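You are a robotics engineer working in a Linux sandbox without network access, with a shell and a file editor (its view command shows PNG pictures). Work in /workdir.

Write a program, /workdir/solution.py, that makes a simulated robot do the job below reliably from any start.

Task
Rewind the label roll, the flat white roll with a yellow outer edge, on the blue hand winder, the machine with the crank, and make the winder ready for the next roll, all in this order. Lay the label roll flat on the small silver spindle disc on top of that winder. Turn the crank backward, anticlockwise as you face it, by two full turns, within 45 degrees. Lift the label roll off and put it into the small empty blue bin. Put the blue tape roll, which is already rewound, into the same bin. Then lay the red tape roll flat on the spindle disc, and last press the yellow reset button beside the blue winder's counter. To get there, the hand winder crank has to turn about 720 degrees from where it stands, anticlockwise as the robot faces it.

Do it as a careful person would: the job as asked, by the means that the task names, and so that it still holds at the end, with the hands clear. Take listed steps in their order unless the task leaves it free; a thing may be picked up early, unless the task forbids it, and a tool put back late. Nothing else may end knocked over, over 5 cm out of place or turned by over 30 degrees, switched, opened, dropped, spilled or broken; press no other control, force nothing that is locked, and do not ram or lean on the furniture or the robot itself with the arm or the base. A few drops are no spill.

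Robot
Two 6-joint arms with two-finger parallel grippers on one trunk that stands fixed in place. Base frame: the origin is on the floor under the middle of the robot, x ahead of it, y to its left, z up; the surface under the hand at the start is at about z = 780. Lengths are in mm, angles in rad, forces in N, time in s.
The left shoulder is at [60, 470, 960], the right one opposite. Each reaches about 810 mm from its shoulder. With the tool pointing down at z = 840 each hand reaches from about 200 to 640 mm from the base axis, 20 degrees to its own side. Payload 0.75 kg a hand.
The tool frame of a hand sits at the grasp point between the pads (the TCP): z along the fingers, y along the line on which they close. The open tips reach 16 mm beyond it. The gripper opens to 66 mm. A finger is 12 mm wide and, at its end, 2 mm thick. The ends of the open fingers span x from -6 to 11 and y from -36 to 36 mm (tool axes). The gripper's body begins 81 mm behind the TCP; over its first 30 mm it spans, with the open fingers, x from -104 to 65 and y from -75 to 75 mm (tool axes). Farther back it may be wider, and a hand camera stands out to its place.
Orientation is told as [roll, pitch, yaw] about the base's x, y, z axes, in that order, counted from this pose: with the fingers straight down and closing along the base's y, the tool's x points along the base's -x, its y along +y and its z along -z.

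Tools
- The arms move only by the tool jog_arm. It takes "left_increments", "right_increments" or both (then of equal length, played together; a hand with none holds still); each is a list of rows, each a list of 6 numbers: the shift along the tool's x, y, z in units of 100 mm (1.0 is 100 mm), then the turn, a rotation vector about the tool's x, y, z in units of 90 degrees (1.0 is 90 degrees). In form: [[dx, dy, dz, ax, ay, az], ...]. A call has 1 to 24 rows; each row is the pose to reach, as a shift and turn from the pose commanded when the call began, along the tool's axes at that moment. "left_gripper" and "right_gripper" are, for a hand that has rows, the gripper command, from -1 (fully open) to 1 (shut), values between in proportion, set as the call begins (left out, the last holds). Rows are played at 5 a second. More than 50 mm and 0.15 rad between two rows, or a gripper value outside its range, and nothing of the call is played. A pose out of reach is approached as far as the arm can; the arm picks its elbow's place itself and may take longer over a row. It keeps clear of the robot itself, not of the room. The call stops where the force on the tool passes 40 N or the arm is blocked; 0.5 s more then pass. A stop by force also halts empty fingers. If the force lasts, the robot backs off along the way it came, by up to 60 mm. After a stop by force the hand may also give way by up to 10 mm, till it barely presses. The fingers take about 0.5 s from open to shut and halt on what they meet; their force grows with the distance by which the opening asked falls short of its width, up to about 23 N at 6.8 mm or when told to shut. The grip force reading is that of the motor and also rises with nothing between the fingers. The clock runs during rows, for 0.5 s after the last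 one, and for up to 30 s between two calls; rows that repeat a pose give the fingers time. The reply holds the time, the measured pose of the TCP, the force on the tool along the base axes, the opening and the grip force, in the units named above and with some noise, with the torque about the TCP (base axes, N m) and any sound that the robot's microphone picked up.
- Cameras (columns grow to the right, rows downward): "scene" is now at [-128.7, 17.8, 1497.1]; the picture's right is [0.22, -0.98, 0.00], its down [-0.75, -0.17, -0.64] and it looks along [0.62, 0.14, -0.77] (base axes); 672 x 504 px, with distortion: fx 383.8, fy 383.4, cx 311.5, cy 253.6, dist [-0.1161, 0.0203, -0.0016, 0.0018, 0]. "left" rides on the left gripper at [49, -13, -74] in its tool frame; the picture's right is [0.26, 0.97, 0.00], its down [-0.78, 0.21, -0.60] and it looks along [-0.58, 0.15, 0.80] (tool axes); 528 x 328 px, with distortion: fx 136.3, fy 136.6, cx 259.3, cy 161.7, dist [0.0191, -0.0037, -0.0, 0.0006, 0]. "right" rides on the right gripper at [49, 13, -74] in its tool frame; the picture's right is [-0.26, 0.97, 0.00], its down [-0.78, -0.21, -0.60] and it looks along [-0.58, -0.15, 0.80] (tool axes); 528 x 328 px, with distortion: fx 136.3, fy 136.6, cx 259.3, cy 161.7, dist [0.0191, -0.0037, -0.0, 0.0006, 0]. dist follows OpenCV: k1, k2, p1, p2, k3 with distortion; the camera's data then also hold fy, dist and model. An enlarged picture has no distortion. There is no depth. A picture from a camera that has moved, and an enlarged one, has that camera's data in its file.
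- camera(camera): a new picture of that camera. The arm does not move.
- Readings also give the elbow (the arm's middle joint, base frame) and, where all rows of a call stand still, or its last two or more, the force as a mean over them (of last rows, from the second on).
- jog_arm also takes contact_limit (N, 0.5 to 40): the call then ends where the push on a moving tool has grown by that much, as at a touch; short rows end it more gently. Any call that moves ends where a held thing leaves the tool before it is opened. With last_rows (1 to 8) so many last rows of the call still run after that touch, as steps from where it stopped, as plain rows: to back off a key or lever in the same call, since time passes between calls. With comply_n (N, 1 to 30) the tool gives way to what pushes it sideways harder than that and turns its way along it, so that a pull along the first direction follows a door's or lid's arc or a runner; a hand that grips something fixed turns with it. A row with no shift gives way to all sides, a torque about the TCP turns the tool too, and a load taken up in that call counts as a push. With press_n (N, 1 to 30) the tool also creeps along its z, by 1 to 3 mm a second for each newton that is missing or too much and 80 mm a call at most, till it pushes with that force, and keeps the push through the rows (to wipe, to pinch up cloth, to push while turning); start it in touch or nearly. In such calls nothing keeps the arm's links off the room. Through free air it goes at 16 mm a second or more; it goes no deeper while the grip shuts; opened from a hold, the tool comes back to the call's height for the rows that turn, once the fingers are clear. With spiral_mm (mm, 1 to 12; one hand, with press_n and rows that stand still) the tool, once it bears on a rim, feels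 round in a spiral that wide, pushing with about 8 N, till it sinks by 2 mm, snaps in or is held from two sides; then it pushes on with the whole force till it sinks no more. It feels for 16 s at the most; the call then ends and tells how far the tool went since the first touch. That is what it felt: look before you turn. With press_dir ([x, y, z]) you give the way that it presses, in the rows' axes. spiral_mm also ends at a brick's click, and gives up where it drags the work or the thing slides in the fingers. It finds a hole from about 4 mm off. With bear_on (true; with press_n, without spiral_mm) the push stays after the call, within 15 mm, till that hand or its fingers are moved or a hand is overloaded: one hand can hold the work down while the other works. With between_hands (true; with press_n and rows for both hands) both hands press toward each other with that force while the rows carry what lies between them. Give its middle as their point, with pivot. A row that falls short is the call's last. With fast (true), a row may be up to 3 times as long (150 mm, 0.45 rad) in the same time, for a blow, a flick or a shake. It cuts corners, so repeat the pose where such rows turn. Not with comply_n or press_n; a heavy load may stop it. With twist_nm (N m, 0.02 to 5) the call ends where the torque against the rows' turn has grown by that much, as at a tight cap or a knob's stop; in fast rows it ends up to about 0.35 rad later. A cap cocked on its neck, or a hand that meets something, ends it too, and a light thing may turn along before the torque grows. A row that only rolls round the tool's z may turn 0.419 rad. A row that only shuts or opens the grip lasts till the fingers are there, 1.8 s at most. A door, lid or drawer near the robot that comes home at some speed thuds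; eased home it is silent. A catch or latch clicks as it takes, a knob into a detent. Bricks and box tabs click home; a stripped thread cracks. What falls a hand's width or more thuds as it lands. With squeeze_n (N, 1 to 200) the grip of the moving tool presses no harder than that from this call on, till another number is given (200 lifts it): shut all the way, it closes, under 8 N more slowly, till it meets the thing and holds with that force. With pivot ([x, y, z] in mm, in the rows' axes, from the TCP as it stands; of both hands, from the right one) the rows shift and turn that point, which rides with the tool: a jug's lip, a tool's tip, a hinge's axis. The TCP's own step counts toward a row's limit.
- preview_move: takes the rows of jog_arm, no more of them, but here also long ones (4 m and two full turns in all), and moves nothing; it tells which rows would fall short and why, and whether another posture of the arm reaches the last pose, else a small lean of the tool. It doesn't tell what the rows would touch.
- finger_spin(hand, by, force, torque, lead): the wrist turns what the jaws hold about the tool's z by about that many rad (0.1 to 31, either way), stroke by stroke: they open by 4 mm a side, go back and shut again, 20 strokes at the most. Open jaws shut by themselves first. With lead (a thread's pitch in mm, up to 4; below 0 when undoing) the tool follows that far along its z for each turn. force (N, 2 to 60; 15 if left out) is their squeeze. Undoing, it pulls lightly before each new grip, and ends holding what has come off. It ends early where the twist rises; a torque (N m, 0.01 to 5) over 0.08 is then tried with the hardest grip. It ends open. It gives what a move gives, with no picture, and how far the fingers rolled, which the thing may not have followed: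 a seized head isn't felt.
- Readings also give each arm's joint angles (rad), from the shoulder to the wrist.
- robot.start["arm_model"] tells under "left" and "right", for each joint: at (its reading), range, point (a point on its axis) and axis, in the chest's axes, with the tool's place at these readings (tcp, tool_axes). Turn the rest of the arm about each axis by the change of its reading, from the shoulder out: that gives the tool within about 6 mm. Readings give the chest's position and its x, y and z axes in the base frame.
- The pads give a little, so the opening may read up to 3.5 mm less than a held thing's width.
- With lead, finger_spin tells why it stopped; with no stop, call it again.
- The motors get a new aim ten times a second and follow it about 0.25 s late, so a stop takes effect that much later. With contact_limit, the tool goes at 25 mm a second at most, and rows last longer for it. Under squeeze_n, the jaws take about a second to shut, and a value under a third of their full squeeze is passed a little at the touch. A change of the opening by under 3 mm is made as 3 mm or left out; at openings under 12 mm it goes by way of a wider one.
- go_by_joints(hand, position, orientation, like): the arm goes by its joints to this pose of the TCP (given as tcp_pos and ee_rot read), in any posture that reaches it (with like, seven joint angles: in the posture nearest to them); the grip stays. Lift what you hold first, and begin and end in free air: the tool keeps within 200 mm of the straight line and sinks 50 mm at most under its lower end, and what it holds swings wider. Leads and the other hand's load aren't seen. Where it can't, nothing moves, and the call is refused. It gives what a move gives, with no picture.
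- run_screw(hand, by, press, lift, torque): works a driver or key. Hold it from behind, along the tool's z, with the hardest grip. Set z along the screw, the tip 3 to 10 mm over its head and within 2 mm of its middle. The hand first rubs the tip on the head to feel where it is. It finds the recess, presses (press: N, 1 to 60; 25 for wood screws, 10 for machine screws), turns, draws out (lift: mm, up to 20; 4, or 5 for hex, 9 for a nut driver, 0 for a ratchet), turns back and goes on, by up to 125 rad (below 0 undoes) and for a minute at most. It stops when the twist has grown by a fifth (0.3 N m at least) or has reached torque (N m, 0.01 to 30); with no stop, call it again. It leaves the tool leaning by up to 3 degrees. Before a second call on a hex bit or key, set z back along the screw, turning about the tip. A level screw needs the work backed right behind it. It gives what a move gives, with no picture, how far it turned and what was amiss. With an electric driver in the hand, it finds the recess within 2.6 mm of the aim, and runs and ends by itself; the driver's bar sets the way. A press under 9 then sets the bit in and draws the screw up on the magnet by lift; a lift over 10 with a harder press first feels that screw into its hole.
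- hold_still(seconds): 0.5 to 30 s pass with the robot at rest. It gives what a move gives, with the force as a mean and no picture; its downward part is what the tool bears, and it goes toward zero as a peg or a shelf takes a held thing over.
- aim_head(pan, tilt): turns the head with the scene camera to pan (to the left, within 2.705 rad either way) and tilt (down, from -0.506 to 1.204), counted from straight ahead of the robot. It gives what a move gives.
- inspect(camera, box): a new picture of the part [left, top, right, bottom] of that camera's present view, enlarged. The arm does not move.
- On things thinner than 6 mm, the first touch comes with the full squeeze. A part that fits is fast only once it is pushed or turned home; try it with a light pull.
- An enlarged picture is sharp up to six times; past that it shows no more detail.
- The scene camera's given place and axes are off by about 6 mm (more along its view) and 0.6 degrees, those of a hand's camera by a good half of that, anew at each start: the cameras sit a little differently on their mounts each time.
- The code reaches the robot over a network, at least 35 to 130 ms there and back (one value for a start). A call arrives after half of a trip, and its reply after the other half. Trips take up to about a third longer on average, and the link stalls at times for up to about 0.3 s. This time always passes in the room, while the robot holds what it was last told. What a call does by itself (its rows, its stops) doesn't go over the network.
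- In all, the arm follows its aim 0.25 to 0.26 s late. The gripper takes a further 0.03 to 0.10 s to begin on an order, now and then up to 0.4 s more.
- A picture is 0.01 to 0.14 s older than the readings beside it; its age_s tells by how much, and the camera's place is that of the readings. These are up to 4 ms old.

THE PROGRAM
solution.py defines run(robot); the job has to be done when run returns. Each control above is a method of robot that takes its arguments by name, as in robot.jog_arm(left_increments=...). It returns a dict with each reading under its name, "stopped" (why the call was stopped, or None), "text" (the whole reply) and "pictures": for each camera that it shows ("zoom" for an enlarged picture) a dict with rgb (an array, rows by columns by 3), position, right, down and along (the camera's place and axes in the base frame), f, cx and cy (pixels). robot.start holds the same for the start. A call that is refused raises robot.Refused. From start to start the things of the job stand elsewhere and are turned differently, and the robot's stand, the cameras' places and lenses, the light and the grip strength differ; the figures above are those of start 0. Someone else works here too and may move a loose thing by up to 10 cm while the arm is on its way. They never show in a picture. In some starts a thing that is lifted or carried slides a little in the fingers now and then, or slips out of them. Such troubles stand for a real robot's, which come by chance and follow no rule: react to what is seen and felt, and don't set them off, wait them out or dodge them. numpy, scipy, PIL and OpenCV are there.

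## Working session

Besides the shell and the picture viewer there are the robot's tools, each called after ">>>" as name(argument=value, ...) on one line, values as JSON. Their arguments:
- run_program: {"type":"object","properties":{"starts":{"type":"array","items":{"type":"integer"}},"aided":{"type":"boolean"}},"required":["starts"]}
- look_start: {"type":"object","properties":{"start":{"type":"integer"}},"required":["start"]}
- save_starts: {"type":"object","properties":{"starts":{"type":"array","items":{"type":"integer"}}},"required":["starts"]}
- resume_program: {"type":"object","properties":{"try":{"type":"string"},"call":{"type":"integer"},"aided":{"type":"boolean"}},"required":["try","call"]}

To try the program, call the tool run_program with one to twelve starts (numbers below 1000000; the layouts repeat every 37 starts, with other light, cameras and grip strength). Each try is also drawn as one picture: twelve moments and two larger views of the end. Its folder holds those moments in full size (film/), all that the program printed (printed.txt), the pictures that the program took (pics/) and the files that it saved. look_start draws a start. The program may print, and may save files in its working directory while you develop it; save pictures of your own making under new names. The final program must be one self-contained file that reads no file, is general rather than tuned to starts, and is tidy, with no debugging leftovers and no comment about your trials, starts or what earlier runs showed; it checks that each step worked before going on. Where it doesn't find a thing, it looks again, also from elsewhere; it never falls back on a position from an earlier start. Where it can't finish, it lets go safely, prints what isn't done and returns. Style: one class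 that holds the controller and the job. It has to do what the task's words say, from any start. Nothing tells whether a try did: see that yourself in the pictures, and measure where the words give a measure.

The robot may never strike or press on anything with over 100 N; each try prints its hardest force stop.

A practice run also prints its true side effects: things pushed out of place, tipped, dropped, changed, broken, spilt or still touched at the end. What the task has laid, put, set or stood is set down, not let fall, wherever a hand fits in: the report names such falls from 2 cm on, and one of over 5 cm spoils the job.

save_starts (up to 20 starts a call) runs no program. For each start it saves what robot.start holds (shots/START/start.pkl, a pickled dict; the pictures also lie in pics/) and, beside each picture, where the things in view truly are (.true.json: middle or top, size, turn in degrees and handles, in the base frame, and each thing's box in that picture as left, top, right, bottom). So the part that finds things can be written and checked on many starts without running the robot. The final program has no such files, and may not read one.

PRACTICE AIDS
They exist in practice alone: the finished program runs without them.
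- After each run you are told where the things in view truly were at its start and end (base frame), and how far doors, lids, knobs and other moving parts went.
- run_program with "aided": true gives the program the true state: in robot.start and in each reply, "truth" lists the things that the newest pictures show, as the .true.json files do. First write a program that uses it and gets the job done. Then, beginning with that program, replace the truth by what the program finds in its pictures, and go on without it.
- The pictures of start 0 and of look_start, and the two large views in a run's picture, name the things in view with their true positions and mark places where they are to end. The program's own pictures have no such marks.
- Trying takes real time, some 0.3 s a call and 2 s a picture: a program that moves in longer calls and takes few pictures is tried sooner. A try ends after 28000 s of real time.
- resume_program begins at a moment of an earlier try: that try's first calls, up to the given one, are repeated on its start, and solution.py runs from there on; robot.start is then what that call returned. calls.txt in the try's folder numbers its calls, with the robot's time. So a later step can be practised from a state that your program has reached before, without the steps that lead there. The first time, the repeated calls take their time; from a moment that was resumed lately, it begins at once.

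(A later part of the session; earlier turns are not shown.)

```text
truly, at the start (base frame, mm): tag roll middle [347.0, 89.0, 793.0], turned 5.0 degrees; hand winder spindle top [690.0, 340.0, 944.0], turned -90.0 degrees; hand winder crank middle [539.0, 340.0, 900.0], turned to -0.0 degrees (shut 0.0, open 360.0); wound bin middle [393.0, -100.0, 815.0], turned 160.0 degrees; tape roll middle [552.0, 10.0, 789.0], turned 180.0 degrees; tape roll middle [661.0, -99.0, 789.0], turned -67.0 degrees; hand winder reset button middle [566.0, 115.0, 860.0], slid to -0.0 (shut 0.0, open 6.0); slot liner former power switch middle [564.0, -460.0, 842.0], turned to 0.0 degrees (shut 0.0, open 90.0); wire offcut middle [417.0, 210.0, 784.0], turned -1.0 degrees; wire offcut middle [371.0, 345.0, 784.0], turned 58.0 degrees; slot liner former guard middle [688.0, -505.0, 978.0], turned to -0.0 degrees (shut 0.0, open 95.0)
truly, at the end (base frame, mm): tag roll middle [368.0, -142.0, 797.0], turned 63.0 degrees; hand winder spindle top [690.0, 340.0, 944.0], turned -65.0 degrees; hand winder crank middle [539.0, 338.0, 900.0], turned to -715.9 degrees (shut 0.0, open 360.0); wound bin middle [393.0, -100.0, 815.0], turned 160.0 degrees; tape roll middle [388.0, -60.0, 793.0], turned 103.0 degrees; tape roll middle [690.0, 343.0, 953.0], turned 35.0 degrees; hand winder reset button middle [566.0, 115.0, 860.0], slid to -0.0 (shut 0.0, open 6.0); wire offcut middle [371.0, 345.0, 784.0], turned 58.0 degrees; slot liner former power switch middle [564.0, -460.0, 842.0], turned to 0.0 degrees (shut 0.0, open 90.0); bobbin middle [386.0, 745.0, 800.0], turned 180.0 degrees; coil winder start button middle [516.0, 710.0, 845.0], slid to -0.0 (shut 0.0, open 6.0); slot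 liner former guard middle [688.0, -505.0, 978.0], turned to -0.0 degrees (shut 0.0, open 95.0); slot liner former start button middle [566.0, -750.0, 848.0], slid to -0.0 (shut 0.0, open 6.0); wire offcut middle [417.0, 210.0, 784.0], turned -1.0 degrees; coil winder reset button middle [516.0, 780.0, 845.0], slid to -0.0 (shut 0.0, open 6.0); slot liner former creasing roller middle [710.0, -500.0, 950.0], turned to 0.0 degrees (shut 0.0, open 360.0)
truly, parts that move: hand winder crank turns from 0 (shut) to 360 (open) degrees: -0 at the start, -715.9 to -0 on the way, -715.9 at the end; hand winder reset button slides from 0 (shut) to 6 (open) mm: -0 at the start, -0 to 6 on the way, -0 at the end; slot liner former power switch turns from 0 (shut) to 90 (open) degrees: 0 at the start, 0 to 0 on the way, 0 at the end; slot liner former guard turns from 0 (shut) to 95 (open) degrees: -0 at the start, -0 to -0 on the way, -0 at the end; coil winder start button slides from 0 (shut) to 6 (open) mm: -0 at the start, -0 to -0 on the way, -0 at the end; coil winder reset button slides from 0 (shut) to 6 (open) mm: -0 at the start, -0 to -0 on the way, -0 at the end; hand winder spindle turns from 0 (shut) to 360 (open) degrees: -0 at the start, -4295.6 to -0 on the way, -4295.4 at the end; hand winder spindle turns from 0 (shut) to 360 (open) degrees: -0 at the start, -0 to -0 on the way, -0 at the end
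The job is done.

start 28: the program ran to its end; ended at 589 s after 382 calls; force stops 0; side effects: none; picture: runs/014_start28/film.png
truly, at the start (base frame, mm): tag roll middle [370.0, 84.0, 793.0], turned -180.0 degrees; hand winder spindle top [690.0, 340.0, 944.0], turned -90.0 degrees; hand winder crank middle [539.0, 340.0, 900.0], turned to -0.0 degrees (shut 0.0, open 360.0); wound bin middle [367.0, -100.0, 815.0], turned -12.0 degrees; tape roll middle [543.0, 17.0, 789.0], turned -118.0 degrees; tape roll middle [659.0, -108.0, 789.0], turned -93.0 degrees; hand winder reset button middle [566.0, 115.0, 860.0], slid to -0.0 (shut 0.0, open 6.0); wire offcut middle [395.0, 254.0, 784.0], turned -1.0 degrees; wire offcut middle [349.0, 389.0, 784.0], turned 58.0 degrees; slot liner former power switch middle [564.0, -460.0, 842.0], turned to 0.0 degrees (shut 0.0, open 90.0); wire offcut middle [480.0, 151.0, 784.0], turned -111.0 degrees; slot liner former guard middle [688.0, -505.0, 978.0], turned to -0.0 degrees (shut 0.0, open 95.0)
truly, at the end (base frame, mm): tag roll middle [390.0, -57.0, 797.0], turned -128.0 degrees; hand winder spindle top [690.0, 340.0, 944.0], turned -140.0 degrees; hand winder crank middle [539.0, 345.0, 899.0], turned to -728.3 degrees (shut 0.0, open 360.0); wound bin middle [367.0, -101.0, 815.0], turned -12.0 degrees; tape roll middle [344.0, -133.0, 793.0], turned 174.0 degrees; tape roll middle [693.0, 344.0, 953.0], turned -37.0 degrees; hand winder reset button middle [566.0, 115.0, 860.0], slid to -0.0 (shut 0.0, open 6.0); wire offcut middle [349.0, 389.0, 784.0], turned 58.0 degrees; slot liner former power switch middle [564.0, -460.0, 842.0], turned to 0.0 degrees (shut 0.0, open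 90.0); bobbin middle [386.0, 745.0, 800.0], turned 180.0 degrees; coil winder start button middle [516.0, 710.0, 845.0], slid to -0.0 (shut 0.0, open 6.0); wire offcut middle [395.0, 254.0, 784.0], turned -1.0 degrees; coil winder reset button middle [516.0, 780.0, 845.0], slid to -0.0 (shut 0.0, open 6.0); slot liner former guard middle [688.0, -505.0, 978.0], turned to -0.0 degrees (shut 0.0, open 95.0); bobbin middle [378.0, 830.0, 800.0], turned -154.0 degrees; slot liner former creasing roller middle [710.0, -500.0, 950.0], turned to 0.0 degrees (shut 0.0, open 360.0)
truly, parts that move: hand winder crank turns from 0 (shut) to 360 (open) degrees: -0 at the start, -728.3 to -0 on the way, -728.3 at the end; hand winder reset button slides from 0 (shut) to 6 (open) mm: -0 at the start, -0 to 6 on the way, -0 at the end; slot liner former power switch turns from 0 (shut) to 90 (open) degrees: 0 at the start, 0 to 0 on the way, 0 at the end; slot liner former guard turns from 0 (shut) to 95 (open) degrees: -0 at the start, -0 to -0 on the way, -0 at the end; coil winder start button slides from 0 (shut) to 6 (open) mm: -0 at the start, -0 to -0 on the way, -0 at the end; coil winder reset button slides from 0 (shut) to 6 (open) mm: -0 at the start, -0 to -0 on the way, -0 at the end; hand winder spindle turns from 0 (shut) to 360 (open) degrees: -0 at the start, -4369.8 to -0 on the way, -4369.8 at the end; slot liner former start button slides from 0 (shut) to 6 (open) mm: -0 at the start, -0 to -0 on the way, -0 at the end
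A step went wrong: the crank is not where it should be
A step went wrong: the crank is not where it should be
The job is done.

start 32: the program ran to its end; ended at 626 s after 404 calls; force stops 5, the hardest at 40 N; side effects: none; picture: runs/014_start32/film.png
truly, at the start (base frame, mm): tag roll middle [370.0, 99.0, 793.0], turned -180.0 degrees; hand winder spindle top [690.0, 340.0, 944.0], turned -90.0 degrees; hand winder crank middle [539.0, 340.0, 900.0], turned to -0.0 degrees (shut 0.0, open 360.0); wound bin middle [368.0, -84.0, 815.0], turned -22.0 degrees; tape roll middle [542.0, 17.0, 789.0], turned 170.0 degrees; tape roll middle [603.0, -125.0, 789.0], turned 141.0 degrees; hand winder reset button middle [566.0, 115.0, 860.0], slid to -0.0 (shut 0.0, open 6.0); wire offcut middle [395.0, 269.0, 784.0], turned -1.0 degrees; wire offcut middle [480.0, 166.0, 784.0], turned -111.0 degrees; slot liner former power switch middle [564.0, -460.0, 842.0], turned to 0.0 degrees (shut 0.0, open 90.0); wire offcut middle [349.0, 404.0, 784.0], turned 58.0 degrees; slot liner former guard middle [688.0, -505.0, 978.0], turned to -0.0 degrees (shut 0.0, open 95.0)
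truly, at the end (base frame, mm): tag roll middle [402.0, -50.0, 797.0], turned -31.0 degrees; hand winder spindle top [690.0, 340.0, 944.0], turned -50.0 degrees; hand winder crank middle [539.0, 336.0, 900.0], turned to -713.4 degrees (shut 0.0, open 360.0); wound bin middle [372.0, -87.0, 815.0], turned -22.0 degrees; tape roll middle [347.0, -115.0, 793.0], turned 112.0 degrees; tape roll middle [688.0, 338.0, 953.0], turned 151.0 degrees; hand winder reset button middle [566.0, 115.0, 860.0], slid to -0.0 (shut 0.0, open 6.0); wire offcut middle [349.0, 404.0, 784.0], turned 58.0 degrees; slot liner former power switch middle [564.0, -460.0, 842.0], turned to 0.0 degrees (shut 0.0, open 90.0); wire offcut middle [395.0, 269.0, 784.0], turned -1.0 degrees; coil winder start button middle [516.0, 710.0, 845.0], slid to -0.0 (shut 0.0, open 6.0); bobbin middle [386.0, 745.0, 800.0], turned 180.0 degrees; slot liner former guard middle [688.0, -505.0, 978.0], turned to -0.0 degrees (shut 0.0, open 95.0); coil winder reset button middle [516.0, 780.0, 845.0], slid to -0.0 (shut 0.0, open 6.0); slot liner former creasing roller middle [710.0, -500.0, 950.0], turned to 0.0 degrees (shut 0.0, open 360.0); hand winder spindle middle [690.0, 340.0, 939.0], turned to -4280.4 degrees (shut 0.0, open 360.0)
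truly, parts that move: hand winder crank turns from 0 (shut) to 360 (open) degrees: -0 at the start, -713.4 to -0 on the way, -713.4 at the end; hand winder reset button slides from 0 (shut) to 6 (open) mm: -0 at the start, -0 to 6 on the way, -0 at the end; slot liner former power switch turns from 0 (shut) to 90 (open) degrees: 0 at the start, 0 to 0 on the way, 0 at the end; slot liner former guard turns from 0 (shut) to 95 (open) degrees: -0 at the start, -0 to -0 on the way, -0 at the end; coil winder start button slides from 0 (shut) to 6 (open) mm: -0 at the start, -0 to -0 on the way, -0 at the end; coil winder reset button slides from 0 (shut) to 6 (open) mm: -0 at the start, -0 to -0 on the way, -0 at the end; hand winder spindle turns from 0 (shut) to 360 (open) degrees: -0 at the start, -4280.4 to -0 on the way, -4280.4 at the end; slot liner former start button slides from 0 (shut) to 6 (open) mm: -0 at the start, -0 to -0 on the way, -0 at the end
A step went wrong: the crank is not where it should be
A step went wrong: the crank is not where it should be
A step went wrong: the blue tape roll catches on the bin's rim
A step went wrong: stopped in row 2 (left hand): the force on the tool passed its limit at 40 N (the readings are from after the stop); the commanded pose is now the measured one
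A step went wrong: stopped in row 3 (left hand): the force on the tool passed its limit at 40 N (the readings are from after the stop); the commanded pose is now the measured one
A step went wrong: stopped in row 3 (left hand): the force on the tool passed its limit at 40 N (the readings are from after the stop); the commanded pose is now the measured one
A step went wrong: stopped in row 2 (left hand): the force on the tool passed its limit at 40 N (the readings are from after the stop); the commanded pose is now the measured one
The job is done.

start 33: the program ran to its end; ended at 544 s after 364 calls; force stops 0; side effects: none; picture: runs/014_start33/film.png
truly, at the start (base frame, mm): tag roll middle [319.0, 35.0, 793.0], turned 148.0 degrees; hand winder spindle top [690.0, 290.0, 944.0], turned -90.0 degrees; hand winder crank middle [539.0, 290.0, 900.0], turned to -0.0 degrees (shut 0.0, open 360.0); wound bin middle [350.0, -165.0, 815.0], turned -180.0 degrees; tape roll middle [512.0, 47.0, 789.0], turned 178.0 degrees; tape roll middle [619.0, -131.0, 789.0], turned 128.0 degrees; hand winder reset button middle [566.0, 65.0, 860.0], slid to -0.0 (shut 0.0, open 6.0); wire offcut middle [299.0, 295.0, 784.0], turned 58.0 degrees; wire offcut middle [345.0, 160.0, 784.0], turned -1.0 degrees; slot liner former power switch middle [564.0, -510.0, 842.0], turned to 0.0 degrees (shut 0.0, open 90.0); wire offcut middle [430.0, 57.0, 784.0], turned -111.0 degrees; slot liner former guard middle [688.0, -555.0, 978.0], turned to -0.0 degrees (shut 0.0, open 95.0)
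truly, at the end (base frame, mm): tag roll middle [366.0, -207.0, 797.0], turned -149.0 degrees; hand winder spindle top [690.0, 290.0, 944.0], turned -52.0 degrees; hand winder crank middle [539.0, 286.0, 900.0], turned to -713.7 degrees (shut 0.0, open 360.0); wound bin middle [351.0, -165.0, 815.0], turned -178.0 degrees; tape roll middle [330.0, -129.0, 793.0], turned 107.0 degrees; tape roll middle [688.0, 289.0, 953.0], turned -152.0 degrees; hand winder reset button middle [566.0, 65.0, 860.0], slid to -0.0 (shut 0.0, open 6.0); slot liner former power switch middle [564.0, -510.0, 842.0], turned to 0.0 degrees (shut 0.0, open 90.0); bobbin middle [386.0, 695.0, 800.0], turned 180.0 degrees; wire offcut middle [299.0, 295.0, 784.0], turned 58.0 degrees; coil winder start button middle [516.0, 660.0, 845.0], slid to -0.0 (shut 0.0, open 6.0); bobbin middle [378.0, 780.0, 800.0], turned -154.0 degrees; slot liner former guard middle [688.0, -555.0, 978.0], turned to -0.0 degrees (shut 0.0, open 95.0); slot liner former creasing roller middle [710.0, -550.0, 950.0], turned to 0.0 degrees (shut 0.0, open 360.0); wire offcut middle [345.0, 160.0, 784.0], turned -1.0 degrees; hand winder spindle middle [690.0, 290.0, 939.0], turned to -4282.0 degrees (shut 0.0, open 360.0)
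truly, parts that move: hand winder crank turns from 0 (shut) to 360 (open) degrees: -0 at the start, -713.7 to -0 on the way, -713.7 at the end; hand winder reset button slides from 0 (shut) to 6 (open) mm: -0 at the start, -0 to 6 on the way, -0 at the end; slot liner former power switch turns from 0 (shut) to 90 (open) degrees: 0 at the start, 0 to 0 on the way, 0 at the end; slot liner former guard turns from 0 (shut) to 95 (open) degrees: -0 at the start, -0 to -0 on the way, -0 at the end; coil winder start button slides from 0 (shut) to 6 (open) mm: -0 at the start, -0 to -0 on the way, -0 at the end; coil winder reset button slides from 0 (shut) to 6 (open) mm: -0 at the start, -0 to -0 on the way, -0 at the end; hand winder spindle turns from 0 (shut) to 360 (open) degrees: -0 at the start, -4282 to -0 on the way, -4282 at the end; hand winder spindle turns from 0 (shut) to 360 (open) degrees: -0 at the start, -0 to -0 on the way, -0 at the end
The job is done.

start 35: the program ran to its end; ended at 564 s after 373 calls; force stops 0; side effects: none; picture: runs/014_start35/film.png
truly, at the start (base frame, mm): tag roll middle [369.0, 47.0, 793.0], turned -95.0 degrees; hand winder spindle top [690.0, 290.0, 944.0], turned -90.0 degrees; hand winder crank middle [539.0, 290.0, 900.0], turned to -0.0 degrees (shut 0.0, open 360.0); wound bin middle [370.0, -93.0, 815.0], turned 91.0 degrees; tape roll middle [544.0, -33.0, 789.0], turned 122.0 degrees; tape roll middle [670.0, -179.0, 789.0], turned 57.0 degrees; hand winder reset button middle [566.0, 65.0, 860.0], slid to -0.0 (shut 0.0, open 6.0); wire offcut middle [395.0, 209.0, 784.0], turned -1.0 degrees; wire offcut middle [349.0, 344.0, 784.0], turned 58.0 degrees; wire offcut middle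 [480.0, 106.0, 784.0], turned -111.0 degrees
truly, at the end (base frame, mm): tag roll middle [323.0, -86.0, 797.0], turned 29.0 degrees; hand winder spindle top [690.0, 290.0, 944.0], turned -56.0 degrees; hand winder crank middle [539.0, 287.0, 900.0], turned to -714.3 degrees (shut 0.0, open 360.0); wound bin middle [370.0, -93.0, 815.0], turned 91.0 degrees; tape roll middle [408.0, -106.0, 793.0], turned 56.0 degrees; tape roll middle [691.0, 293.0, 953.0], turned -140.0 degrees; hand winder reset button middle [566.0, 65.0, 860.0], slid to -0.0 (shut 0.0, open 6.0); wire offcut middle [349.0, 344.0, 784.0], turned 58.0 degrees; slot liner former power switch middle [564.0, -510.0, 842.0], turned to 0.0 degrees (shut 0.0, open 90.0); bobbin middle [386.0, 695.0, 800.0], turned 180.0 degrees; coil winder start button middle [516.0, 660.0, 845.0], slid to -0.0 (shut 0.0, open 6.0); slot liner former guard middle [688.0, -555.0, 978.0], turned to -0.0 degrees (shut 0.0, open 95.0); bobbin middle [378.0, 780.0, 800.0], turned -154.0 degrees; wire offcut middle [395.0, 209.0, 784.0], turned -1.0 degrees; slot liner former creasing roller middle [710.0, -550.0, 950.0], turned to 0.0 degrees (shut 0.0, open 360.0); hand winder spindle middle [690.0, 290.0, 939.0], turned to -4285.9 degrees (shut 0.0, open 360.0)
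truly, parts that move: hand winder crank turns from 0 (shut) to 360 (open) degrees: -0 at the start, -714.3 to -0 on the way, -714.3 at the end; hand winder reset button slides from 0 (shut) to 6 (open) mm: -0 at the start, -0 to 6 on the way, -0 at the end; coil winder start button slides from 0 (shut) to 6 (open) mm: -0 at the start, -0 to -0 on the way, -0 at the end; coil winder reset button slides from 0 (shut) to 6 (open) mm: -0 at the start, -0 to -0 on the way, -0 at the end; hand winder spindle turns from 0 (shut) to 360 (open) degrees: -0 at the start, -4285.9 to -0 on the way, -4285.9 at the end; hand winder spindle turns from 0 (shut) to 360 (open) degrees: -0 at the start, -0 to -0 on the way, -0 at the end; slot liner former power switch turns from 0 (shut) to 90 (open) degrees: 0 at the start, 0 to 0 on the way, 0 at the end; slot liner former guard turns from 0 (shut) to 95 (open) degrees: -0 at the start, -0 to -0 on the way, -0 at the end
A step went wrong: the label roll is not where it was
The job is done.

start 42: the program ran to its end; ended at 495 s after 331 calls; force stops 0; side effects: none; picture: runs/014_start42/film.png
truly, at the start (base frame, mm): tag roll middle [320.0, -10.0, 793.0], turned 180.0 degrees; hand winder spindle top [690.0, 290.0, 944.0], turned -90.0 degrees; hand winder crank middle [539.0, 290.0, 900.0], turned to -0.0 degrees (shut 0.0, open 360.0); wound bin middle [350.0, -165.0, 815.0], turned 180.0 degrees; tape roll middle [516.0, -55.0, 789.0], turned 75.0 degrees; tape roll middle [556.0, -212.0, 789.0], turned 158.0 degrees; hand winder reset button middle [566.0, 65.0, 860.0], slid to -0.0 (shut 0.0, open 6.0); wire offcut middle [345.0, 160.0, 784.0], turned -1.0 degrees; wire offcut middle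 [299.0, 295.0, 784.0], turned 57.0 degrees; wire offcut middle [430.0, 57.0, 784.0], turned -111.0 degrees
truly, at the end (base frame, mm): tag roll middle [358.0, -203.0, 797.0], turned -111.0 degrees; hand winder spindle top [690.0, 290.0, 944.0], turned -81.0 degrees; hand winder crank middle [539.0, 289.0, 900.0], turned to -718.6 degrees (shut 0.0, open 360.0); wound bin middle [349.0, -165.0, 815.0], turned -180.0 degrees; tape roll middle [326.0, -126.0, 806.0], turned 109.0 degrees; tape roll middle [689.0, 288.0, 953.0], turned -138.0 degrees; hand winder reset button middle [566.0, 65.0, 860.0], slid to -0.0 (shut 0.0, open 6.0); bobbin middle [386.0, 695.0, 800.0], turned 180.0 degrees; slot liner former power switch middle [564.0, -510.0, 842.0], turned to 0.0 degrees (shut 0.0, open 90.0); coil winder start button middle [516.0, 660.0, 845.0], slid to -0.0 (shut 0.0, open 6.0); wire offcut middle [299.0, 295.0, 784.0], turned 57.0 degrees; coil winder reset button middle [516.0, 730.0, 845.0], slid to -0.0 (shut 0.0, open 6.0); bobbin middle [378.0, 780.0, 800.0], turned -154.0 degrees; slot liner former guard middle [687.0, -555.0, 978.0], turned to -0.0 degrees (shut 0.0, open 95.0); slot liner former creasing roller middle [710.0, -550.0, 950.0], turned to 0.0 degrees (shut 0.0, open 360.0); wire offcut middle [345.0, 160.0, 784.0], turned -1.0 degrees
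truly, parts that move: hand winder crank turns from 0 (shut) to 360 (open) degrees: -0 at the start, -718.6 to 0.3 on the way, -718.6 at the end; hand winder reset button slides from 0 (shut) to 6 (open) mm: -0 at the start, -0 to 6 on the way, -0 at the end; coil winder start button slides from 0 (shut) to 6 (open) mm: -0 at the start, -0 to -0 on the way, -0 at the end; coil winder reset button slides from 0 (shut) to 6 (open) mm: -0 at the start, -0 to -0 on the way, -0 at the end; hand winder spindle turns from 0 (shut) to 360 (open) degrees: -0 at the start, -4311.4 to 2.1 on the way, -4311.3 at the end; hand winder spindle turns from 0 (shut) to 360 (open) degrees: -0 at the start, -0 to -0 on the way, -0 at the end; slot liner former power switch turns from 0 (shut) to 90 (open) degrees: 0 at the start, 0 to 0 on the way, 0 at the end; slot liner former guard turns from 0 (shut) to 95 (open) degrees: -0 at the start, -0 to -0 on the way, -0 at the end
The job is done.

start 44: the program ran to its end; ended at 542 s after 361 calls; force stops 0; side effects: none; picture: runs/014_start44/film.png
truly, at the start (base frame, mm): tag roll middle [332.0, 14.0, 793.0], turned 136.0 degrees; hand winder spindle top [690.0, 290.0, 944.0], turned -90.0 degrees; hand winder crank middle [539.0, 290.0, 900.0], turned to -0.0 degrees (shut 0.0, open 360.0); wound bin middle [360.0, -165.0, 815.0], turned -180.0 degrees; tape roll middle [506.0, -65.0, 789.0], turned 8.0 degrees; tape roll middle [583.0, -190.0, 789.0], turned -24.0 degrees; hand winder reset button middle [566.0, 65.0, 860.0], slid to -0.0 (shut 0.0, open 6.0); wire offcut middle [355.0, 160.0, 784.0], turned -1.0 degrees; wire offcut middle [309.0, 295.0, 784.0], turned 58.0 degrees; wire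 offcut middle [440.0, 57.0, 784.0], turned -111.0 degrees
truly, at the end (base frame, mm): tag roll middle [373.0, -209.0, 797.0], turned 65.0 degrees; hand winder spindle top [690.0, 290.0, 944.0], turned -75.0 degrees; hand winder crank middle [539.0, 289.0, 900.0], turned to -717.6 degrees (shut 0.0, open 360.0); wound bin middle [359.0, -164.0, 815.0], turned -179.0 degrees; tape roll middle [341.0, -127.0, 793.0], turned 30.0 degrees; tape roll middle [690.0, 293.0, 953.0], turned 8.0 degrees; hand winder reset button middle [566.0, 65.0, 860.0], slid to -0.0 (shut 0.0, open 6.0); slot liner former power switch middle [564.0, -510.0, 842.0], turned to 0.0 degrees (shut 0.0, open 90.0); bobbin middle [386.0, 695.0, 800.0], turned 180.0 degrees; wire offcut middle [309.0, 295.0, 784.0], turned 58.0 degrees; coil winder start button middle [516.0, 660.0, 845.0], slid to -0.0 (shut 0.0, open 6.0); bobbin middle [378.0, 780.0, 800.0], turned -154.0 degrees; slot liner former guard middle [688.0, -555.0, 978.0], turned to -0.0 degrees (shut 0.0, open 95.0); slot liner former creasing roller middle [710.0, -550.0, 950.0], turned to 0.0 degrees (shut 0.0, open 360.0); wire offcut middle [355.0, 160.0, 784.0], turned -1.0 degrees; bobbin middle [391.0, 865.0, 800.0], turned -143.0 degrees
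truly, parts that move: hand winder crank turns from 0 (shut) to 360 (open) degrees: -0 at the start, -717.8 to 0.3 on the way, -717.6 at the end; hand winder reset button slides from 0 (shut) to 6 (open) mm: -0 at the start, -0 to 6 on the way, -0 at the end; coil winder start button slides from 0 (shut) to 6 (open) mm: -0 at the start, -0 to -0 on the way, -0 at the end; coil winder reset button slides from 0 (shut) to 6 (open) mm: -0 at the start, -0 to -0 on the way, -0 at the end; hand winder spindle turns from 0 (shut) to 360 (open) degrees: -0 at the start, -4307 to 2 on the way, -4305.5 at the end; slot liner former power switch turns from 0 (shut) to 90 (open) degrees: 0 at the start, 0 to 0 on the way, 0 at the end; slot liner former guard turns from 0 (shut) to 95 (open) degrees: -0 at the start, -0 to -0 on the way, -0 at the end; slot liner former creasing roller turns from 0 (shut) to 360 (open) degrees: 0 at the start, 0 to 0 on the way, 0 at the end
The job is done.

start 47: the program ran to its end; ended at 517 s after 353 calls; force stops 0; side effects: none; picture: runs/014_start47/film.png
truly, at the start (base frame, mm): tag roll middle [320.0, 90.0, 793.0], turned -180.0 degrees; hand winder spindle top [690.0, 390.0, 944.0], turned -90.0 degrees; hand winder crank middle [539.0, 390.0, 900.0], turned to -0.0 degrees (shut 0.0, open 360.0); wound bin middle [350.0, -65.0, 815.0], turned -180.0 degrees; tape roll middle [558.0, 48.0, 789.0], turned -151.0 degrees; tape roll middle [630.0, -102.0, 789.0], turned -154.0 degrees; hand winder reset button middle [566.0, 165.0, 860.0], slid to -0.0 (shut 0.0, open 6.0); wire offcut middle [345.0, 260.0, 784.0], turned -1.0 degrees; wire offcut middle [299.0, 395.0, 784.0], turned 58.0 degrees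; slot liner former power switch middle [564.0, -410.0, 842.0], turned to 0.0 degrees (shut 0.0, open 90.0); slot liner former guard middle [688.0, -455.0, 978.0], turned to -0.0 degrees (shut 0.0, open 95.0); wire offcut middle [430.0, 157.0, 784.0], turned -111.0 degrees
truly, at the end (base frame, mm): tag roll middle [339.0, -116.0, 797.0], turned -137.0 degrees; hand winder spindle top [690.0, 390.0, 944.0], turned -64.0 degrees; hand winder crank middle [539.0, 387.0, 900.0], turned to -715.7 degrees (shut 0.0, open 360.0); wound bin middle [348.0, -67.0, 815.0], turned 179.0 degrees; tape roll middle [370.0, -31.0, 793.0], turned 159.0 degrees; tape roll middle [691.0, 395.0, 953.0], turned -62.0 degrees; hand winder reset button middle [566.0, 165.0, 860.0], slid to -0.0 (shut 0.0, open 6.0); wire offcut middle [299.0, 395.0, 784.0], turned 58.0 degrees; slot liner former power switch middle [564.0, -410.0, 842.0], turned to 0.0 degrees (shut 0.0, open 90.0); wire offcut middle [345.0, 260.0, 784.0], turned -1.0 degrees; coil winder start button middle [516.0, 760.0, 845.0], slid to -0.0 (shut 0.0, open 6.0); bobbin middle [386.0, 795.0, 800.0], turned 180.0 degrees; slot liner former guard middle [688.0, -455.0, 978.0], turned to -0.0 degrees (shut 0.0, open 95.0); slot liner former creasing roller middle [710.0, -450.0, 950.0], turned to 0.0 degrees (shut 0.0, open 360.0); hand winder spindle middle [690.0, 390.0, 939.0], turned to -4294.3 degrees (shut 0.0, open 360.0); coil winder reset button middle [516.0, 830.0, 845.0], slid to -0.0 (shut 0.0, open 6.0)
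truly, parts that move: hand winder crank turns from 0 (shut) to 360 (open) degrees: -0 at the start, -715.7 to -0 on the way, -715.7 at the end; hand winder reset button slides from 0 (shut) to 6 (open) mm: -0 at the start, -0 to 6 on the way, -0 at the end; slot liner former power switch turns from 0 (shut) to 90 (open) degrees: 0 at the start, 0 to 0 on the way, 0 at the end; slot liner former guard turns from 0 (shut) to 95 (open) degrees: -0 at the start, -0 to -0 on the way, -0 at the end; coil winder start button slides from 0 (shut) to 6 (open) mm: -0 at the start, -0 to -0 on the way, -0 at the end; hand winder spindle turns from 0 (shut) to 360 (open) degrees: -0 at the start, -4294.3 to -0 on the way, -4294.3 at the end; coil winder reset button slides from 0 (shut) to 6 (open) mm: -0 at the start, -0 to -0 on the way, -0 at the end; slot liner former start button slides from 0 (shut) to 6 (open) mm: -0 at the start, -0 to -0 on the way, -0 at the end
A step went wrong: stopped in row 7 (left hand): the held thing left the tool; the commanded pose is now the measured one
The job is done.

start 55: the program ran to its end; ended at 577 s after 383 calls; force stops 2, the hardest at 40 N; side effects: none; picture: runs/014_start55/film.png
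truly, at the start (base frame, mm): tag roll middle [335.0, 44.0, 793.0], turned 83.0 degrees; hand winder spindle top [690.0, 290.0, 944.0], turned -90.0 degrees; hand winder crank middle [539.0, 290.0, 900.0], turned to -0.0 degrees (shut 0.0, open 360.0); wound bin middle [372.0, -135.0, 815.0], turned 89.0 degrees; tape roll middle [532.0, 26.0, 789.0], turned 146.0 degrees; tape roll middle [619.0, -125.0, 789.0], turned 124.0 degrees; hand winder reset button middle [566.0, 65.0, 860.0], slid to -0.0 (shut 0.0, open 6.0); wire offcut middle [352.0, 160.0, 784.0], turned -1.0 degrees; wire offcut middle [306.0, 295.0, 784.0], turned 57.0 degrees; wire offcut middle [437.0, 57.0, 784.0], turned -111.0 degrees
truly, at the end (base frame, mm): tag roll middle [328.0, -115.0, 797.0], turned 114.0 degrees; hand winder spindle top [690.0, 290.0, 944.0], turned -53.0 degrees; hand winder crank middle [539.0, 286.0, 900.0], turned to -713.9 degrees (shut 0.0, open 360.0); wound bin middle [372.0, -133.0, 815.0], turned 88.0 degrees; tape roll middle [408.0, -148.0, 793.0], turned 97.0 degrees; tape roll middle [687.0, 285.0, 953.0], turned -141.0 degrees; hand winder reset button middle [566.0, 65.0, 860.0], slid to -0.0 (shut 0.0, open 6.0); wire offcut middle [306.0, 295.0, 784.0], turned 57.0 degrees; slot liner former power switch middle [564.0, -510.0, 842.0], turned to 0.0 degrees (shut 0.0, open 90.0); bobbin middle [386.0, 695.0, 800.0], turned 180.0 degrees; coil winder start button middle [516.0, 660.0, 845.0], slid to -0.0 (shut 0.0, open 6.0); bobbin middle [378.0, 780.0, 800.0], turned -154.0 degrees; slot liner former guard middle [687.0, -555.0, 978.0], turned to -0.0 degrees (shut 0.0, open 95.0); wire offcut middle [352.0, 160.0, 784.0], turned -1.0 degrees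; slot liner former creasing roller middle [710.0, -550.0, 950.0], turned to 0.0 degrees (shut 0.0, open 360.0); hand winder spindle middle [690.0, 290.0, 939.0], turned to -4283.4 degrees (shut 0.0, open 360.0)
truly, parts that move: hand winder crank turns from 0 (shut) to 360 (open) degrees: -0 at the start, -714.2 to 0.3 on the way, -713.9 at the end; hand winder reset button slides from 0 (shut) to 6 (open) mm: -0 at the start, -0 to 6 on the way, -0 at the end; coil winder start button slides from 0 (shut) to 6 (open) mm: -0 at the start, -0 to -0 on the way, -0 at the end; coil winder reset button slides from 0 (shut) to 6 (open) mm: -0 at the start, -0 to -0 on the way, -0 at the end; hand winder spindle turns from 0 (shut) to 360 (open) degrees: -0 at the start, -4284.9 to 1.9 on the way, -4283.4 at the end; hand winder spindle turns from 0 (shut) to 360 (open) degrees: -0 at the start, -0 to -0 on the way, -0 at the end; slot liner former power switch turns from 0 (shut) to 90 (open) degrees: 0 at the start, 0 to 0 on the way, 0 at the end; slot liner former guard turns from 0 (shut) to 95 (open) degrees: -0 at the start, -0 to -0 on the way, -0 at the end
A step went wrong: the left arm is too short for this way
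A step went wrong: stopped in row 3 (left hand): the force on the tool passed its limit at 40 N (the readings are from after the stop); the commanded pose is now the measured one
A step went wrong: stopped in row 3 (left hand): the force on the tool passed its limit at 40 N (the readings are from after the stop); the commanded pose is now the measured one
The job is done.
```

```bash
cd /workdir; cp job.py v/job_014.py; cut -c1-190 runs/014_start22/log.txt | grep -v "find_roll\|move " | sed -n 1,130p
```

```text
c2 t4  travel l [320 500 1000] err [-0.1 -1.5 7.3] tilt 15 q [0.11 -0.49 2.24 -0.00 1.11 0.01] r316 trim [4 9 4 -1 -4 4]
c4 t5  gap l 66 -> 66.1
c5 t5  calibrate_camera #1 [-1.9 -1.3 2.1] [0.92 1.00]
c7 t10  travel r [320 -500 1000] err [-0.6 3.2 5.4] tilt 15 q [-0.11 -0.50 2.25 0.01 1.10 -0.01] r313 trim [-5 11 -1 -1 1 -5]
c9 t12  gap r 66 -> 66.1
c10 t12  calibrate_camera #2 [0.7 1.0 0.1] [0.90 1.00]
c15 t18  find_winder #5 [564 295 780][0 0 -0] [0.77 0.96]
c16 t18  look_at_crank #6 0 truth -0.0 []
c17 t18  find_bin #7 [359 -160 780][0 -0 90] ['[0.67 0.87]', '[0.50 0.83]', '[0.49 0.83]']
c18 t26  travel l [414 255 970] err [0.6 -0.1 2.4] tilt 30 q [-0.66 -0.04 2.01 0.37 0.73 -0.74] r373 trim [-0 2 1 0 0 -0]
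c19 t26  corr l [-11.8 17.6 -7.1] [0.4 3.1 1.1] shift [-11.8 17.6 -7.1] tw [-0.5 3.1 -1.0]
c19 t26  sight_well #8 [0.76 0.77 0.78 0.76]
c19 t26  bring label roll disc
c20 t29   travel l [320 500 1000] err [3.6 -2.1 2.4] tilt 15 q [0.03 -0.48 2.23 0.02 1.05 -0.05] r318 trim [5 1 4 -1 5 2]
c22 t30   find_bin #9 [359 -160 780][0 -0 90] ['[0.66 0.88]', '[0.50 0.83]', '[0.49 0.83]']
c22 t30   destinations #9 disc[675 294]0+1/36312
c22 t30   pick label roll
c23 t35    gap l 39 -> 38.9
c24 t40    travel l [351 29 867] err [1.2 1.8 0.2] tilt 37 q [-0.82 0.51 1.65 -0.87 0.62 1.40] r452 trim [-1 2 -2 -1 2 -1]
c25 t40    corr l [3.6 -8.6 9.7] [-2.9 1.8 0.0] shift [-8.2 9.0 2.6] tw [0.9 0.3 -2.2]
c28 t42    corr l [1.2 0.0 -1.3] [-0.2 0.7 0.0] shift [-7.0 9.0 1.3] tw [1.5 0.1 -2.6]
c31 t47    gap l 0 -> 17.9
c32 t48   put 
c33 t48    load #12 [0.82 0.89] d [1.4 -5.5 -1.6] [-0.3 1.4 -0.0] grip [-1.8 41.7 15.8] gap 17.4
c33 t48    vantage #12 [0 -30 0]
c34 t55    travel l [673 309 1023] err [-3.9 0.0 -1.4] tilt 39 q [-0.35 0.61 0.95 0.30 0.96 -0.41] r563 trim [1 -2 -6 -3 2 4]
c35 t55    load #13 [0.77 0.95] d [0.4 2.2 -1.5] [-0.8 1.1 -0.0] grip [-2.6 39.2 17.8] gap 17.4
c35 t55    sight_well #13 EXC Retry('the left camera does not show what it should') ['[0.23 0.99]', '[0.24 1.00]', '[0.34 0.53]', '[0.23 1.00]']
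c35 t55    put #13 EXC Retry('the left camera does not show what it should') ['[0.23 0.99]', '[0.24 1.00]', '[0.34 0.53]', '[0.23 1.00]']
c35 t55   bring #13 EXC Retry('the left camera does not show what it should') ['[0.23 0.99]', '[0.24 1.00]', '[0.34 0.53]', '[0.23 1.00]']
c35 t55  withdraw 
c35 t55  bring label roll disc
c36 t61   travel l [431 459 888] err [3.0 2.5 3.9] tilt 40 q [-0.05 -0.04 2.44 0.30 0.03 -0.20] r263 trim [-4 -0 -1 40 -1 -40]
c37 t61   find_bin #14 [359 -160 780][0 -0 90] ['[0.67 0.88]', '[0.50 0.83]', '[0.49 0.83]']
c37 t61   destinations #14 disc[675 294]0+1/36312 bench[348 15]10+0/0 bench[348 65]15+0/0 bench[648 -66]2471+2464/3 bench[469 205]10+0/1155 bench[648 -116]5628+5621/1 bench[478 155]10+0/66 b
c37 t61   put 
c38 t61    load #15 [0.78 0.90] d [-1.4 -0.2 0.3] [1.5 -3.0 -0.0] grip [-0.3 39.9 16.5] gap 17.4
c38 t61    vantage #15 [0 -30 0]
c39 t70    travel l [674 307 1023] err [2.6 1.4 -1.8] tilt 38 q [-0.34 0.67 0.84 0.30 1.03 -0.41] r575 trim [-1 -6 4 23 -2 -22]
c40 t70    load #16 [0.78 0.94] d [2.0 -0.4 -0.8] [-1.1 2.6 -0.0] grip [-3.2 39.9 18.0] gap 17.4
c40 t70    sight_well #16 EXC Retry('the left camera does not show what it should') ['[0.30 0.97]', '[0.34 0.89]', '[0.28 0.86]', '[0.37 0.90]']
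c40 t70    put #16 EXC Retry('the left camera does not show what it should') ['[0.30 0.97]', '[0.34 0.89]', '[0.28 0.86]', '[0.37 0.90]']
c40 t70   bring #16 EXC Retry('the left camera does not show what it should') ['[0.30 0.97]', '[0.34 0.89]', '[0.28 0.86]', '[0.37 0.90]']
c40 t70  withdraw 
c40 t70  bring label roll disc
c41 t75   travel l [431 460 888] err [1.2 1.5 2.9] tilt 40 q [-0.05 -0.04 2.44 0.10 0.03 0.00] r262 trim [-3 -3 6 40 -3 -40]
c42 t75   find_bin #17 [359 -160 780][0 0 90] ['[0.66 0.88]', '[0.51 0.83]', '[0.50 0.83]']
c42 t75   destinations #17 disc[675 294]0+1/36312 bench[348 15]10+0/0 bench[348 65]15+0/0 bench[648 -66]2471+2464/3 bench[469 205]10+0/1155 bench[648 -116]5628+5621/1 bench[478 155]10+0/66 b
c42 t75   put 
c43 t75    load #18 [0.77 0.89] d [-1.4 0.3 0.6] [0.9 -2.6 0.0] grip [-1.0 39.9 16.8] gap 17.4
c43 t75    vantage #18 [0 -30 0]
c44 t84    travel l [674 307 1024] err [-1.1 3.7 -4.0] tilt 37 q [-0.34 0.65 0.88 0.31 1.02 -0.41] r571 trim [-1 0 -8 19 3 -19]
c45 t84    load #19 [0.79 0.93] d [2.0 0.4 0.8] [-0.7 -0.3 0.0] grip [-2.9 39.3 16.5] gap 17.4
c45 t84    sight_well #19 EXC Retry('the left camera does not show what it should') ['[0.29 0.94]', '[0.28 0.96]', '[0.30 0.83]', '[0.25 0.99]']
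c45 t84    put #19 EXC Retry('the left camera does not show what it should') ['[0.29 0.94]', '[0.28 0.96]', '[0.30 0.83]', '[0.25 0.99]']
c45 t84   bring #19 EXC Retry('the left camera does not show what it should') ['[0.29 0.94]', '[0.28 0.96]', '[0.30 0.83]', '[0.25 0.99]']
c45 t84  withdraw 
c45 t84  bring label roll disc
c46 t89   travel l [431 459 886] err [3.4 0.2 2.2] tilt 37 q [-0.05 -0.03 2.40 0.04 0.11 0.05] r273 trim [-1 -1 -4 18 4 -23]
c47 t89   find_bin #20 [359 -160 780][0 -0 90] ['[0.67 0.88]', '[0.49 0.85]', '[0.49 0.83]']
c47 t89   destinations #20 disc[675 294]0+1/36312 bench[348 15]10+0/0 bench[348 65]15+0/0 bench[648 -66]2471+2464/3 bench[469 205]10+0/1155 bench[648 -116]5628+5621/1 bench[478 155]10+0/66 b
c47 t89   put 
c48 t89    load #21 [0.81 0.90] d [-1.6 -0.2 -2.0] [0.3 -0.4 0.0] grip [-1.1 39.5 18.2] gap 17.4
c48 t89    vantage #21 [0 -30 0]
c49 t98    travel l [674 307 1025] err [-0.2 0.7 -0.7] tilt 37 q [-0.35 0.67 0.82 0.28 1.07 -0.39] r577 trim [1 -3 -2 8 0 -10]
c50 t98    load #22 [0.80 0.94] d [1.5 -0.5 1.5] [-0.7 0.8 -0.0] grip [-2.8 39.8 17.2] gap 17.4
c50 t98    sight_well #22 EXC Retry('the left camera does not show what it should') ['[0.25 1.00]', '[0.24 1.00]', '[0.25 1.00]', '[0.26 1.00]']
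c50 t98    put #22 EXC Retry('the left camera does not show what it should') ['[0.25 1.00]', '[0.24 1.00]', '[0.25 1.00]', '[0.26 1.00]']
c50 t98   bring #22 EXC Retry('the left camera does not show what it should') ['[0.25 1.00]', '[0.24 1.00]', '[0.25 1.00]', '[0.26 1.00]']
c50 t98  withdraw 
c50 t98  bring label roll disc
c51 t103   travel l [431 460 887] err [0.7 4.4 5.3] tilt 37 q [-0.05 -0.05 2.41 0.10 0.12 -0.01] r271 trim [-4 4 0 7 -7 -12]
c52 t103   find_bin #23 [359 -160 780][0 -0 90] ['[0.66 0.88]', '[0.50 0.83]', '[0.49 0.83]']
c52 t103   destinations #23 disc[675 294]0+1/36312 bench[348 15]10+0/0 bench[348 65]15+0/0 bench[648 -66]2471+2464/3 bench[469 205]10+0/1155 bench[648 -116]5628+5621/1 bench[478 155]10+0/66 
c52 t103   put 
c53 t103    load #24 [0.79 0.88] d [-1.6 0.8 -0.3] [1.4 -0.4 -0.0] grip [-1.1 39.4 16.6] gap 17.4
c53 t103    vantage #24 [0 -30 0]
c54 t112    travel l [674 307 1024] err [-2.1 -1.8 -6.2] tilt 37 q [-0.34 0.65 0.88 0.26 1.02 -0.38] r571 trim [-2 7 -15 4 3 -8]
c55 t112    load #25 [0.75 0.93] d [2.1 -0.7 0.5] [-1.1 -0.9 -0.0] grip [-2.9 39.8 16.9] gap 17.4
c55 t112    sight_well #25 EXC Retry('the left camera does not show what it should') ['[0.36 0.91]', '[0.39 0.88]', '[0.40 0.88]', '[0.38 0.90]']
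c55 t112    put #25 EXC Retry('the left camera does not show what it should') ['[0.36 0.91]', '[0.39 0.88]', '[0.40 0.88]', '[0.38 0.90]']
c55 t112   bring #25 EXC Retry('the left camera does not show what it should') ['[0.36 0.91]', '[0.39 0.88]', '[0.40 0.88]', '[0.38 0.90]']
c55 t112  withdraw 
c55 t112  bring label roll disc
c56 t116   travel l [431 460 887] err [2.6 -0.3 4.1] tilt 36 q [-0.06 -0.03 2.39 0.10 0.14 -0.02] r276 trim [0 10 -10 -20 -1 20]
c57 t116   find_bin #26 [359 -160 780][0 -0 90] ['[0.67 0.88]', '[0.49 0.83]', '[0.49 0.83]']
c57 t116   destinations #26 disc[675 294]0+1/36312 bench[348 15]10+0/0 bench[348 65]15+0/0 bench[648 -66]2471+2464/3 bench[469 205]10+0/1155 bench[648 -116]5628+5621/1 bench[478 155]10+0/66 
c57 t116   put 
c58 t116    load #27 [0.78 0.88] d [-2.0 0.7 -1.2] [1.4 0.6 -0.0] grip [-1.1 39.5 17.1] gap 17.4
c58 t116    vantage #27 [0 -30 0]
c59 t126    travel l [674 307 1024] err [0.7 -3.4 -9.4] tilt 37 q [-0.33 0.67 0.84 0.23 1.03 -0.34] r575 trim [-0 4 -14 -10 5 10]
c60 t126    load #28 [0.78 0.93] d [1.3 -0.7 -0.1] [-1.7 3.4 0.0] grip [-3.4 39.6 18.2] gap 17.4
c60 t126    corr l [-1.4 -2.8 -4.1] [3.9 2.4 -1.3] shift [-8.4 6.2 -2.8] tw [-0.9 2.6 0.7]
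c60 t126    sight_well #28 [0.40 0.48 0.49 0.48]
c65 t130    load #29 [0.77 0.94] d [0.4 -0.2 -0.2] [-1.2 -0.2 -0.0] grip [-3.7 39.4 19.2] gap 17.4
c65 t130    corr l [-0.1 1.5 -0.1] [0.0 -0.1 0.0] shift [-8.5 7.7 -2.9] tw [-0.9 2.5 0.7]
c65 t130    still_there #29 [0.62]
c75 t139    push #29 got 10.7 of 42 truth {'hand winder crank': -0.2, 'hand winder reset button': -0.0, 'hand winder spindle': -1.4}
c76 t140    gap l 31 -> 31.1
c78 t143  bring label roll disc
c79 t146   travel l [320 500 1000] err [-0.3 -0.3 9.5] tilt 15 q [0.09 -0.50 2.24 -0.01 1.07 -0.02] r316 trim [0 -2 13 2 -5 -1]
c81 t147   find_bin #30 [359 -160 780][0 0 90] ['[0.66 0.88]', '[0.49 0.83]', '[0.49 0.83]']
c81 t147  wind 
c81 t147   bring label roll disc
c82 t147   look_at_crank #31 0 truth -0.2 []
c83 t153   gap l 46 -> 46.2
c84 t156   travel l [459 273 972] err [-0.9 1.4 -0.1] tilt 35 q [-0.71 0.22 1.70 0.67 1.12 -0.89] r444 trim [-1 4 -5 1 4 1]
c85 t156   corr l [-7.1 10.5 -1.9] [-0.6 0.5 1.0] shift [-15.6 18.2 -4.8] tw [-0.7 3.3 -0.3]
c85 t156   sight_well #32 [0.76 0.76 0.77 0.77]
c87 t158   corr l [0.9 -0.2 -0.3] [0.1 -0.2 0.1] shift [-14.7 18.1 -5.1] tw [-0.9 3.2 -0.4]
c87 t158   sight_crank #33 0 truth -0.2 [0.81 0.72 0.71 0.78 0.77 0.80 0.79]
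c89 t163   gap l 0 -> 18.5
c90 t164   sweep [0 15] err [-0.8 0.6 -0.8] F [12 -9 -1]
c91 t166   sweep [15 30] err [-0.1 1.4 0.5] F [9 -4 0]
c92 t168   sweep [30 45] err [-1.3 1.2 -1.6] F [-7 4 8]
c93 t168   stroke #33 shift [-12.4 17.9 -5.3] F [-11 2 2]
c94 t169   gap l 46 -> 45.9
c97 t174   corr l [-1.5 1.2 2.4] [0.2 0.8 0.4] shift [-13.9 19.0 -2.9] tw [-0.9 4.0 -0.0]
c97 t174   sight_crank #34 32 truth -34.9 [0.54 0.75 0.48 0.68 0.67 0.75 0.73]
c100 t180   gap l 0 -> 19.3
c101 t182   sweep [32 66] err [-0.2 1.6 0.4] F [9 -6 -0]
c102 t185   sweep [66 99] err [-2.8 10.5 -8.6] F [-7 8 5]
c103 t188   sweep [99 132] err [-10.0 -1.3 -10.0] F [-22 1 4]
c104 t188   stroke #34 shift [-1.0 1.7 2.2] F [-10 2 2]
c105 t189   gap l 46 -> 45.6
c109 t197   corr l [-3.2 10.5 1.4] [0.6 -0.3 2.3] shift [-4.2 12.2 3.7] tw [-2.4 5.4 -1.4]
c109 t197   sight_crank #35 135 truth -132.8 [0.37 0.39 0.48 0.50 0.40 0.52 0.50]
c111 t202   gap l 0 -> 15.7
c112 t204   sweep [135 165] err [-3.1 -0.6 -4.1] F [10 -10 -12]
c113 t206   sweep [165 195] err [-0.1 2.2 0.8] F [8 -6 -1]
```

```bash
cd /workdir && cut -c1-190 runs/014_start22/log.txt | grep -v "find_roll" | awk '{n=substr($1,2)+0} n>=113' | sed -n 1,70p; python3 - <<'E'
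import cv2,numpy as np
d='runs/014_start22/ov/'
ims=[cv2.imread(d+f'{k:03d}.jpg') for k in (13,29)]
cv2.imwrite('v/a.png',np.vstack(ims))
E
```

```text
c113 t206   sweep [165 195] err [-0.1 2.2 0.8] F [8 -6 -1]
c115 t213   sweep [195 225] err [-10.4 -4.7 -9.7] F [-10 -2 5]
c116 t213   stroke #35 shift [9.5 18.0 13.2] F [-6 -0 4]
c117 t214   gap l 46 -> 45.1
c118 t216   move l [472 280 851] err [0.7 1.4 2.0] 0.3d n 1 F [10 -5 -10]
c121 t221   sight_crank #36 EXC Retry('the crank is not where it should be') ['[0.32 0.24]', '[0.32 0.33]', '[0.36 0.65]', '[0.30 0.29]', '[0.44 0.38]', '[0.36 0.67]']
c121 t221   wind #36 EXC Retry('the crank is not where it should be') ['[0.32 0.24]', '[0.32 0.33]', '[0.36 0.65]', '[0.30 0.29]', '[0.44 0.38]', '[0.36 0.67]']
c121 t221  withdraw 
c122 t224   gap l 46 -> 46.2
c123 t224   withdraw #36 EXC Refused('row 1 steps farther than a row can; nothing moved') []
c123 t224  withdraw 
c124 t224   gap l 46 -> 46.2
c125 t224   withdraw #36 EXC Refused('row 1 steps farther than a row can; nothing moved') []
c125 t224  withdraw 
c126 t225   gap l 46 -> 46.2
c127 t225   withdraw #36 EXC Refused('row 1 steps farther than a row can; nothing moved') []
c127 t225  withdraw 
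c128 t226   gap l 46 -> 46.2
c129 t226   withdraw #36 EXC Refused('row 1 steps farther than a row can; nothing moved') []
c129 t226  withdraw 
c130 t227   gap l 46 -> 46.2
c131 t227   withdraw #36 EXC Refused('row 1 steps farther than a row can; nothing moved') []
c131 t227  withdraw 
c132 t228   gap l 46 -> 46.2
c133 t228   withdraw #36 EXC Refused('row 1 steps farther than a row can; nothing moved') []
c133 t228  withdraw 
c134 t229   gap l 46 -> 46.2
c135 t229   withdraw #36 EXC Refused('row 1 steps farther than a row can; nothing moved') []
c135 t229  withdraw 
c136 t230   gap l 46 -> 46.2
c137 t230   withdraw #36 EXC Refused('row 1 steps farther than a row can; nothing moved') []
c137 t230  withdraw 
c138 t230   gap l 46 -> 46.2
c139 t230   withdraw #36 EXC Refused('row 1 steps farther than a row can; nothing moved') []
c139 t230  withdraw 
c140 t231   gap l 46 -> 46.2
c141 t231   withdraw #36 EXC Refused('row 1 steps farther than a row can; nothing moved') []
c141 t231  withdraw 
c142 t232   gap l 46 -> 46.2
c143 t232   withdraw #36 EXC Refused('row 1 steps farther than a row can; nothing moved') []
c143 t232  let_go 
c143 t232   withdraw 
c144 t233    gap l 46 -> 46.2
c145 t233    withdraw #36 EXC Refused('row 1 steps farther than a row can; nothing moved') []
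c145 t233   let_go #36 EXC Refused('row 1 steps farther than a row can; nothing moved') []
c145 t233  withdraw 
c146 t234   gap l 46 -> 46.2
c147 t234   withdraw #36 EXC Refused('row 1 steps farther than a row can; nothing moved') []
c147 t234  withdraw 
c148 t235   gap l 46 -> 46.2
c149 t235   withdraw #36 EXC Refused('row 1 steps farther than a row can; nothing moved') []
c149 t235  withdraw 
c150 t236   gap l 46 -> 46.2
c151 t236   withdraw #36 EXC Refused('row 1 steps farther than a row can; nothing moved') []
c151 t236  end cpu 66.636796339
```

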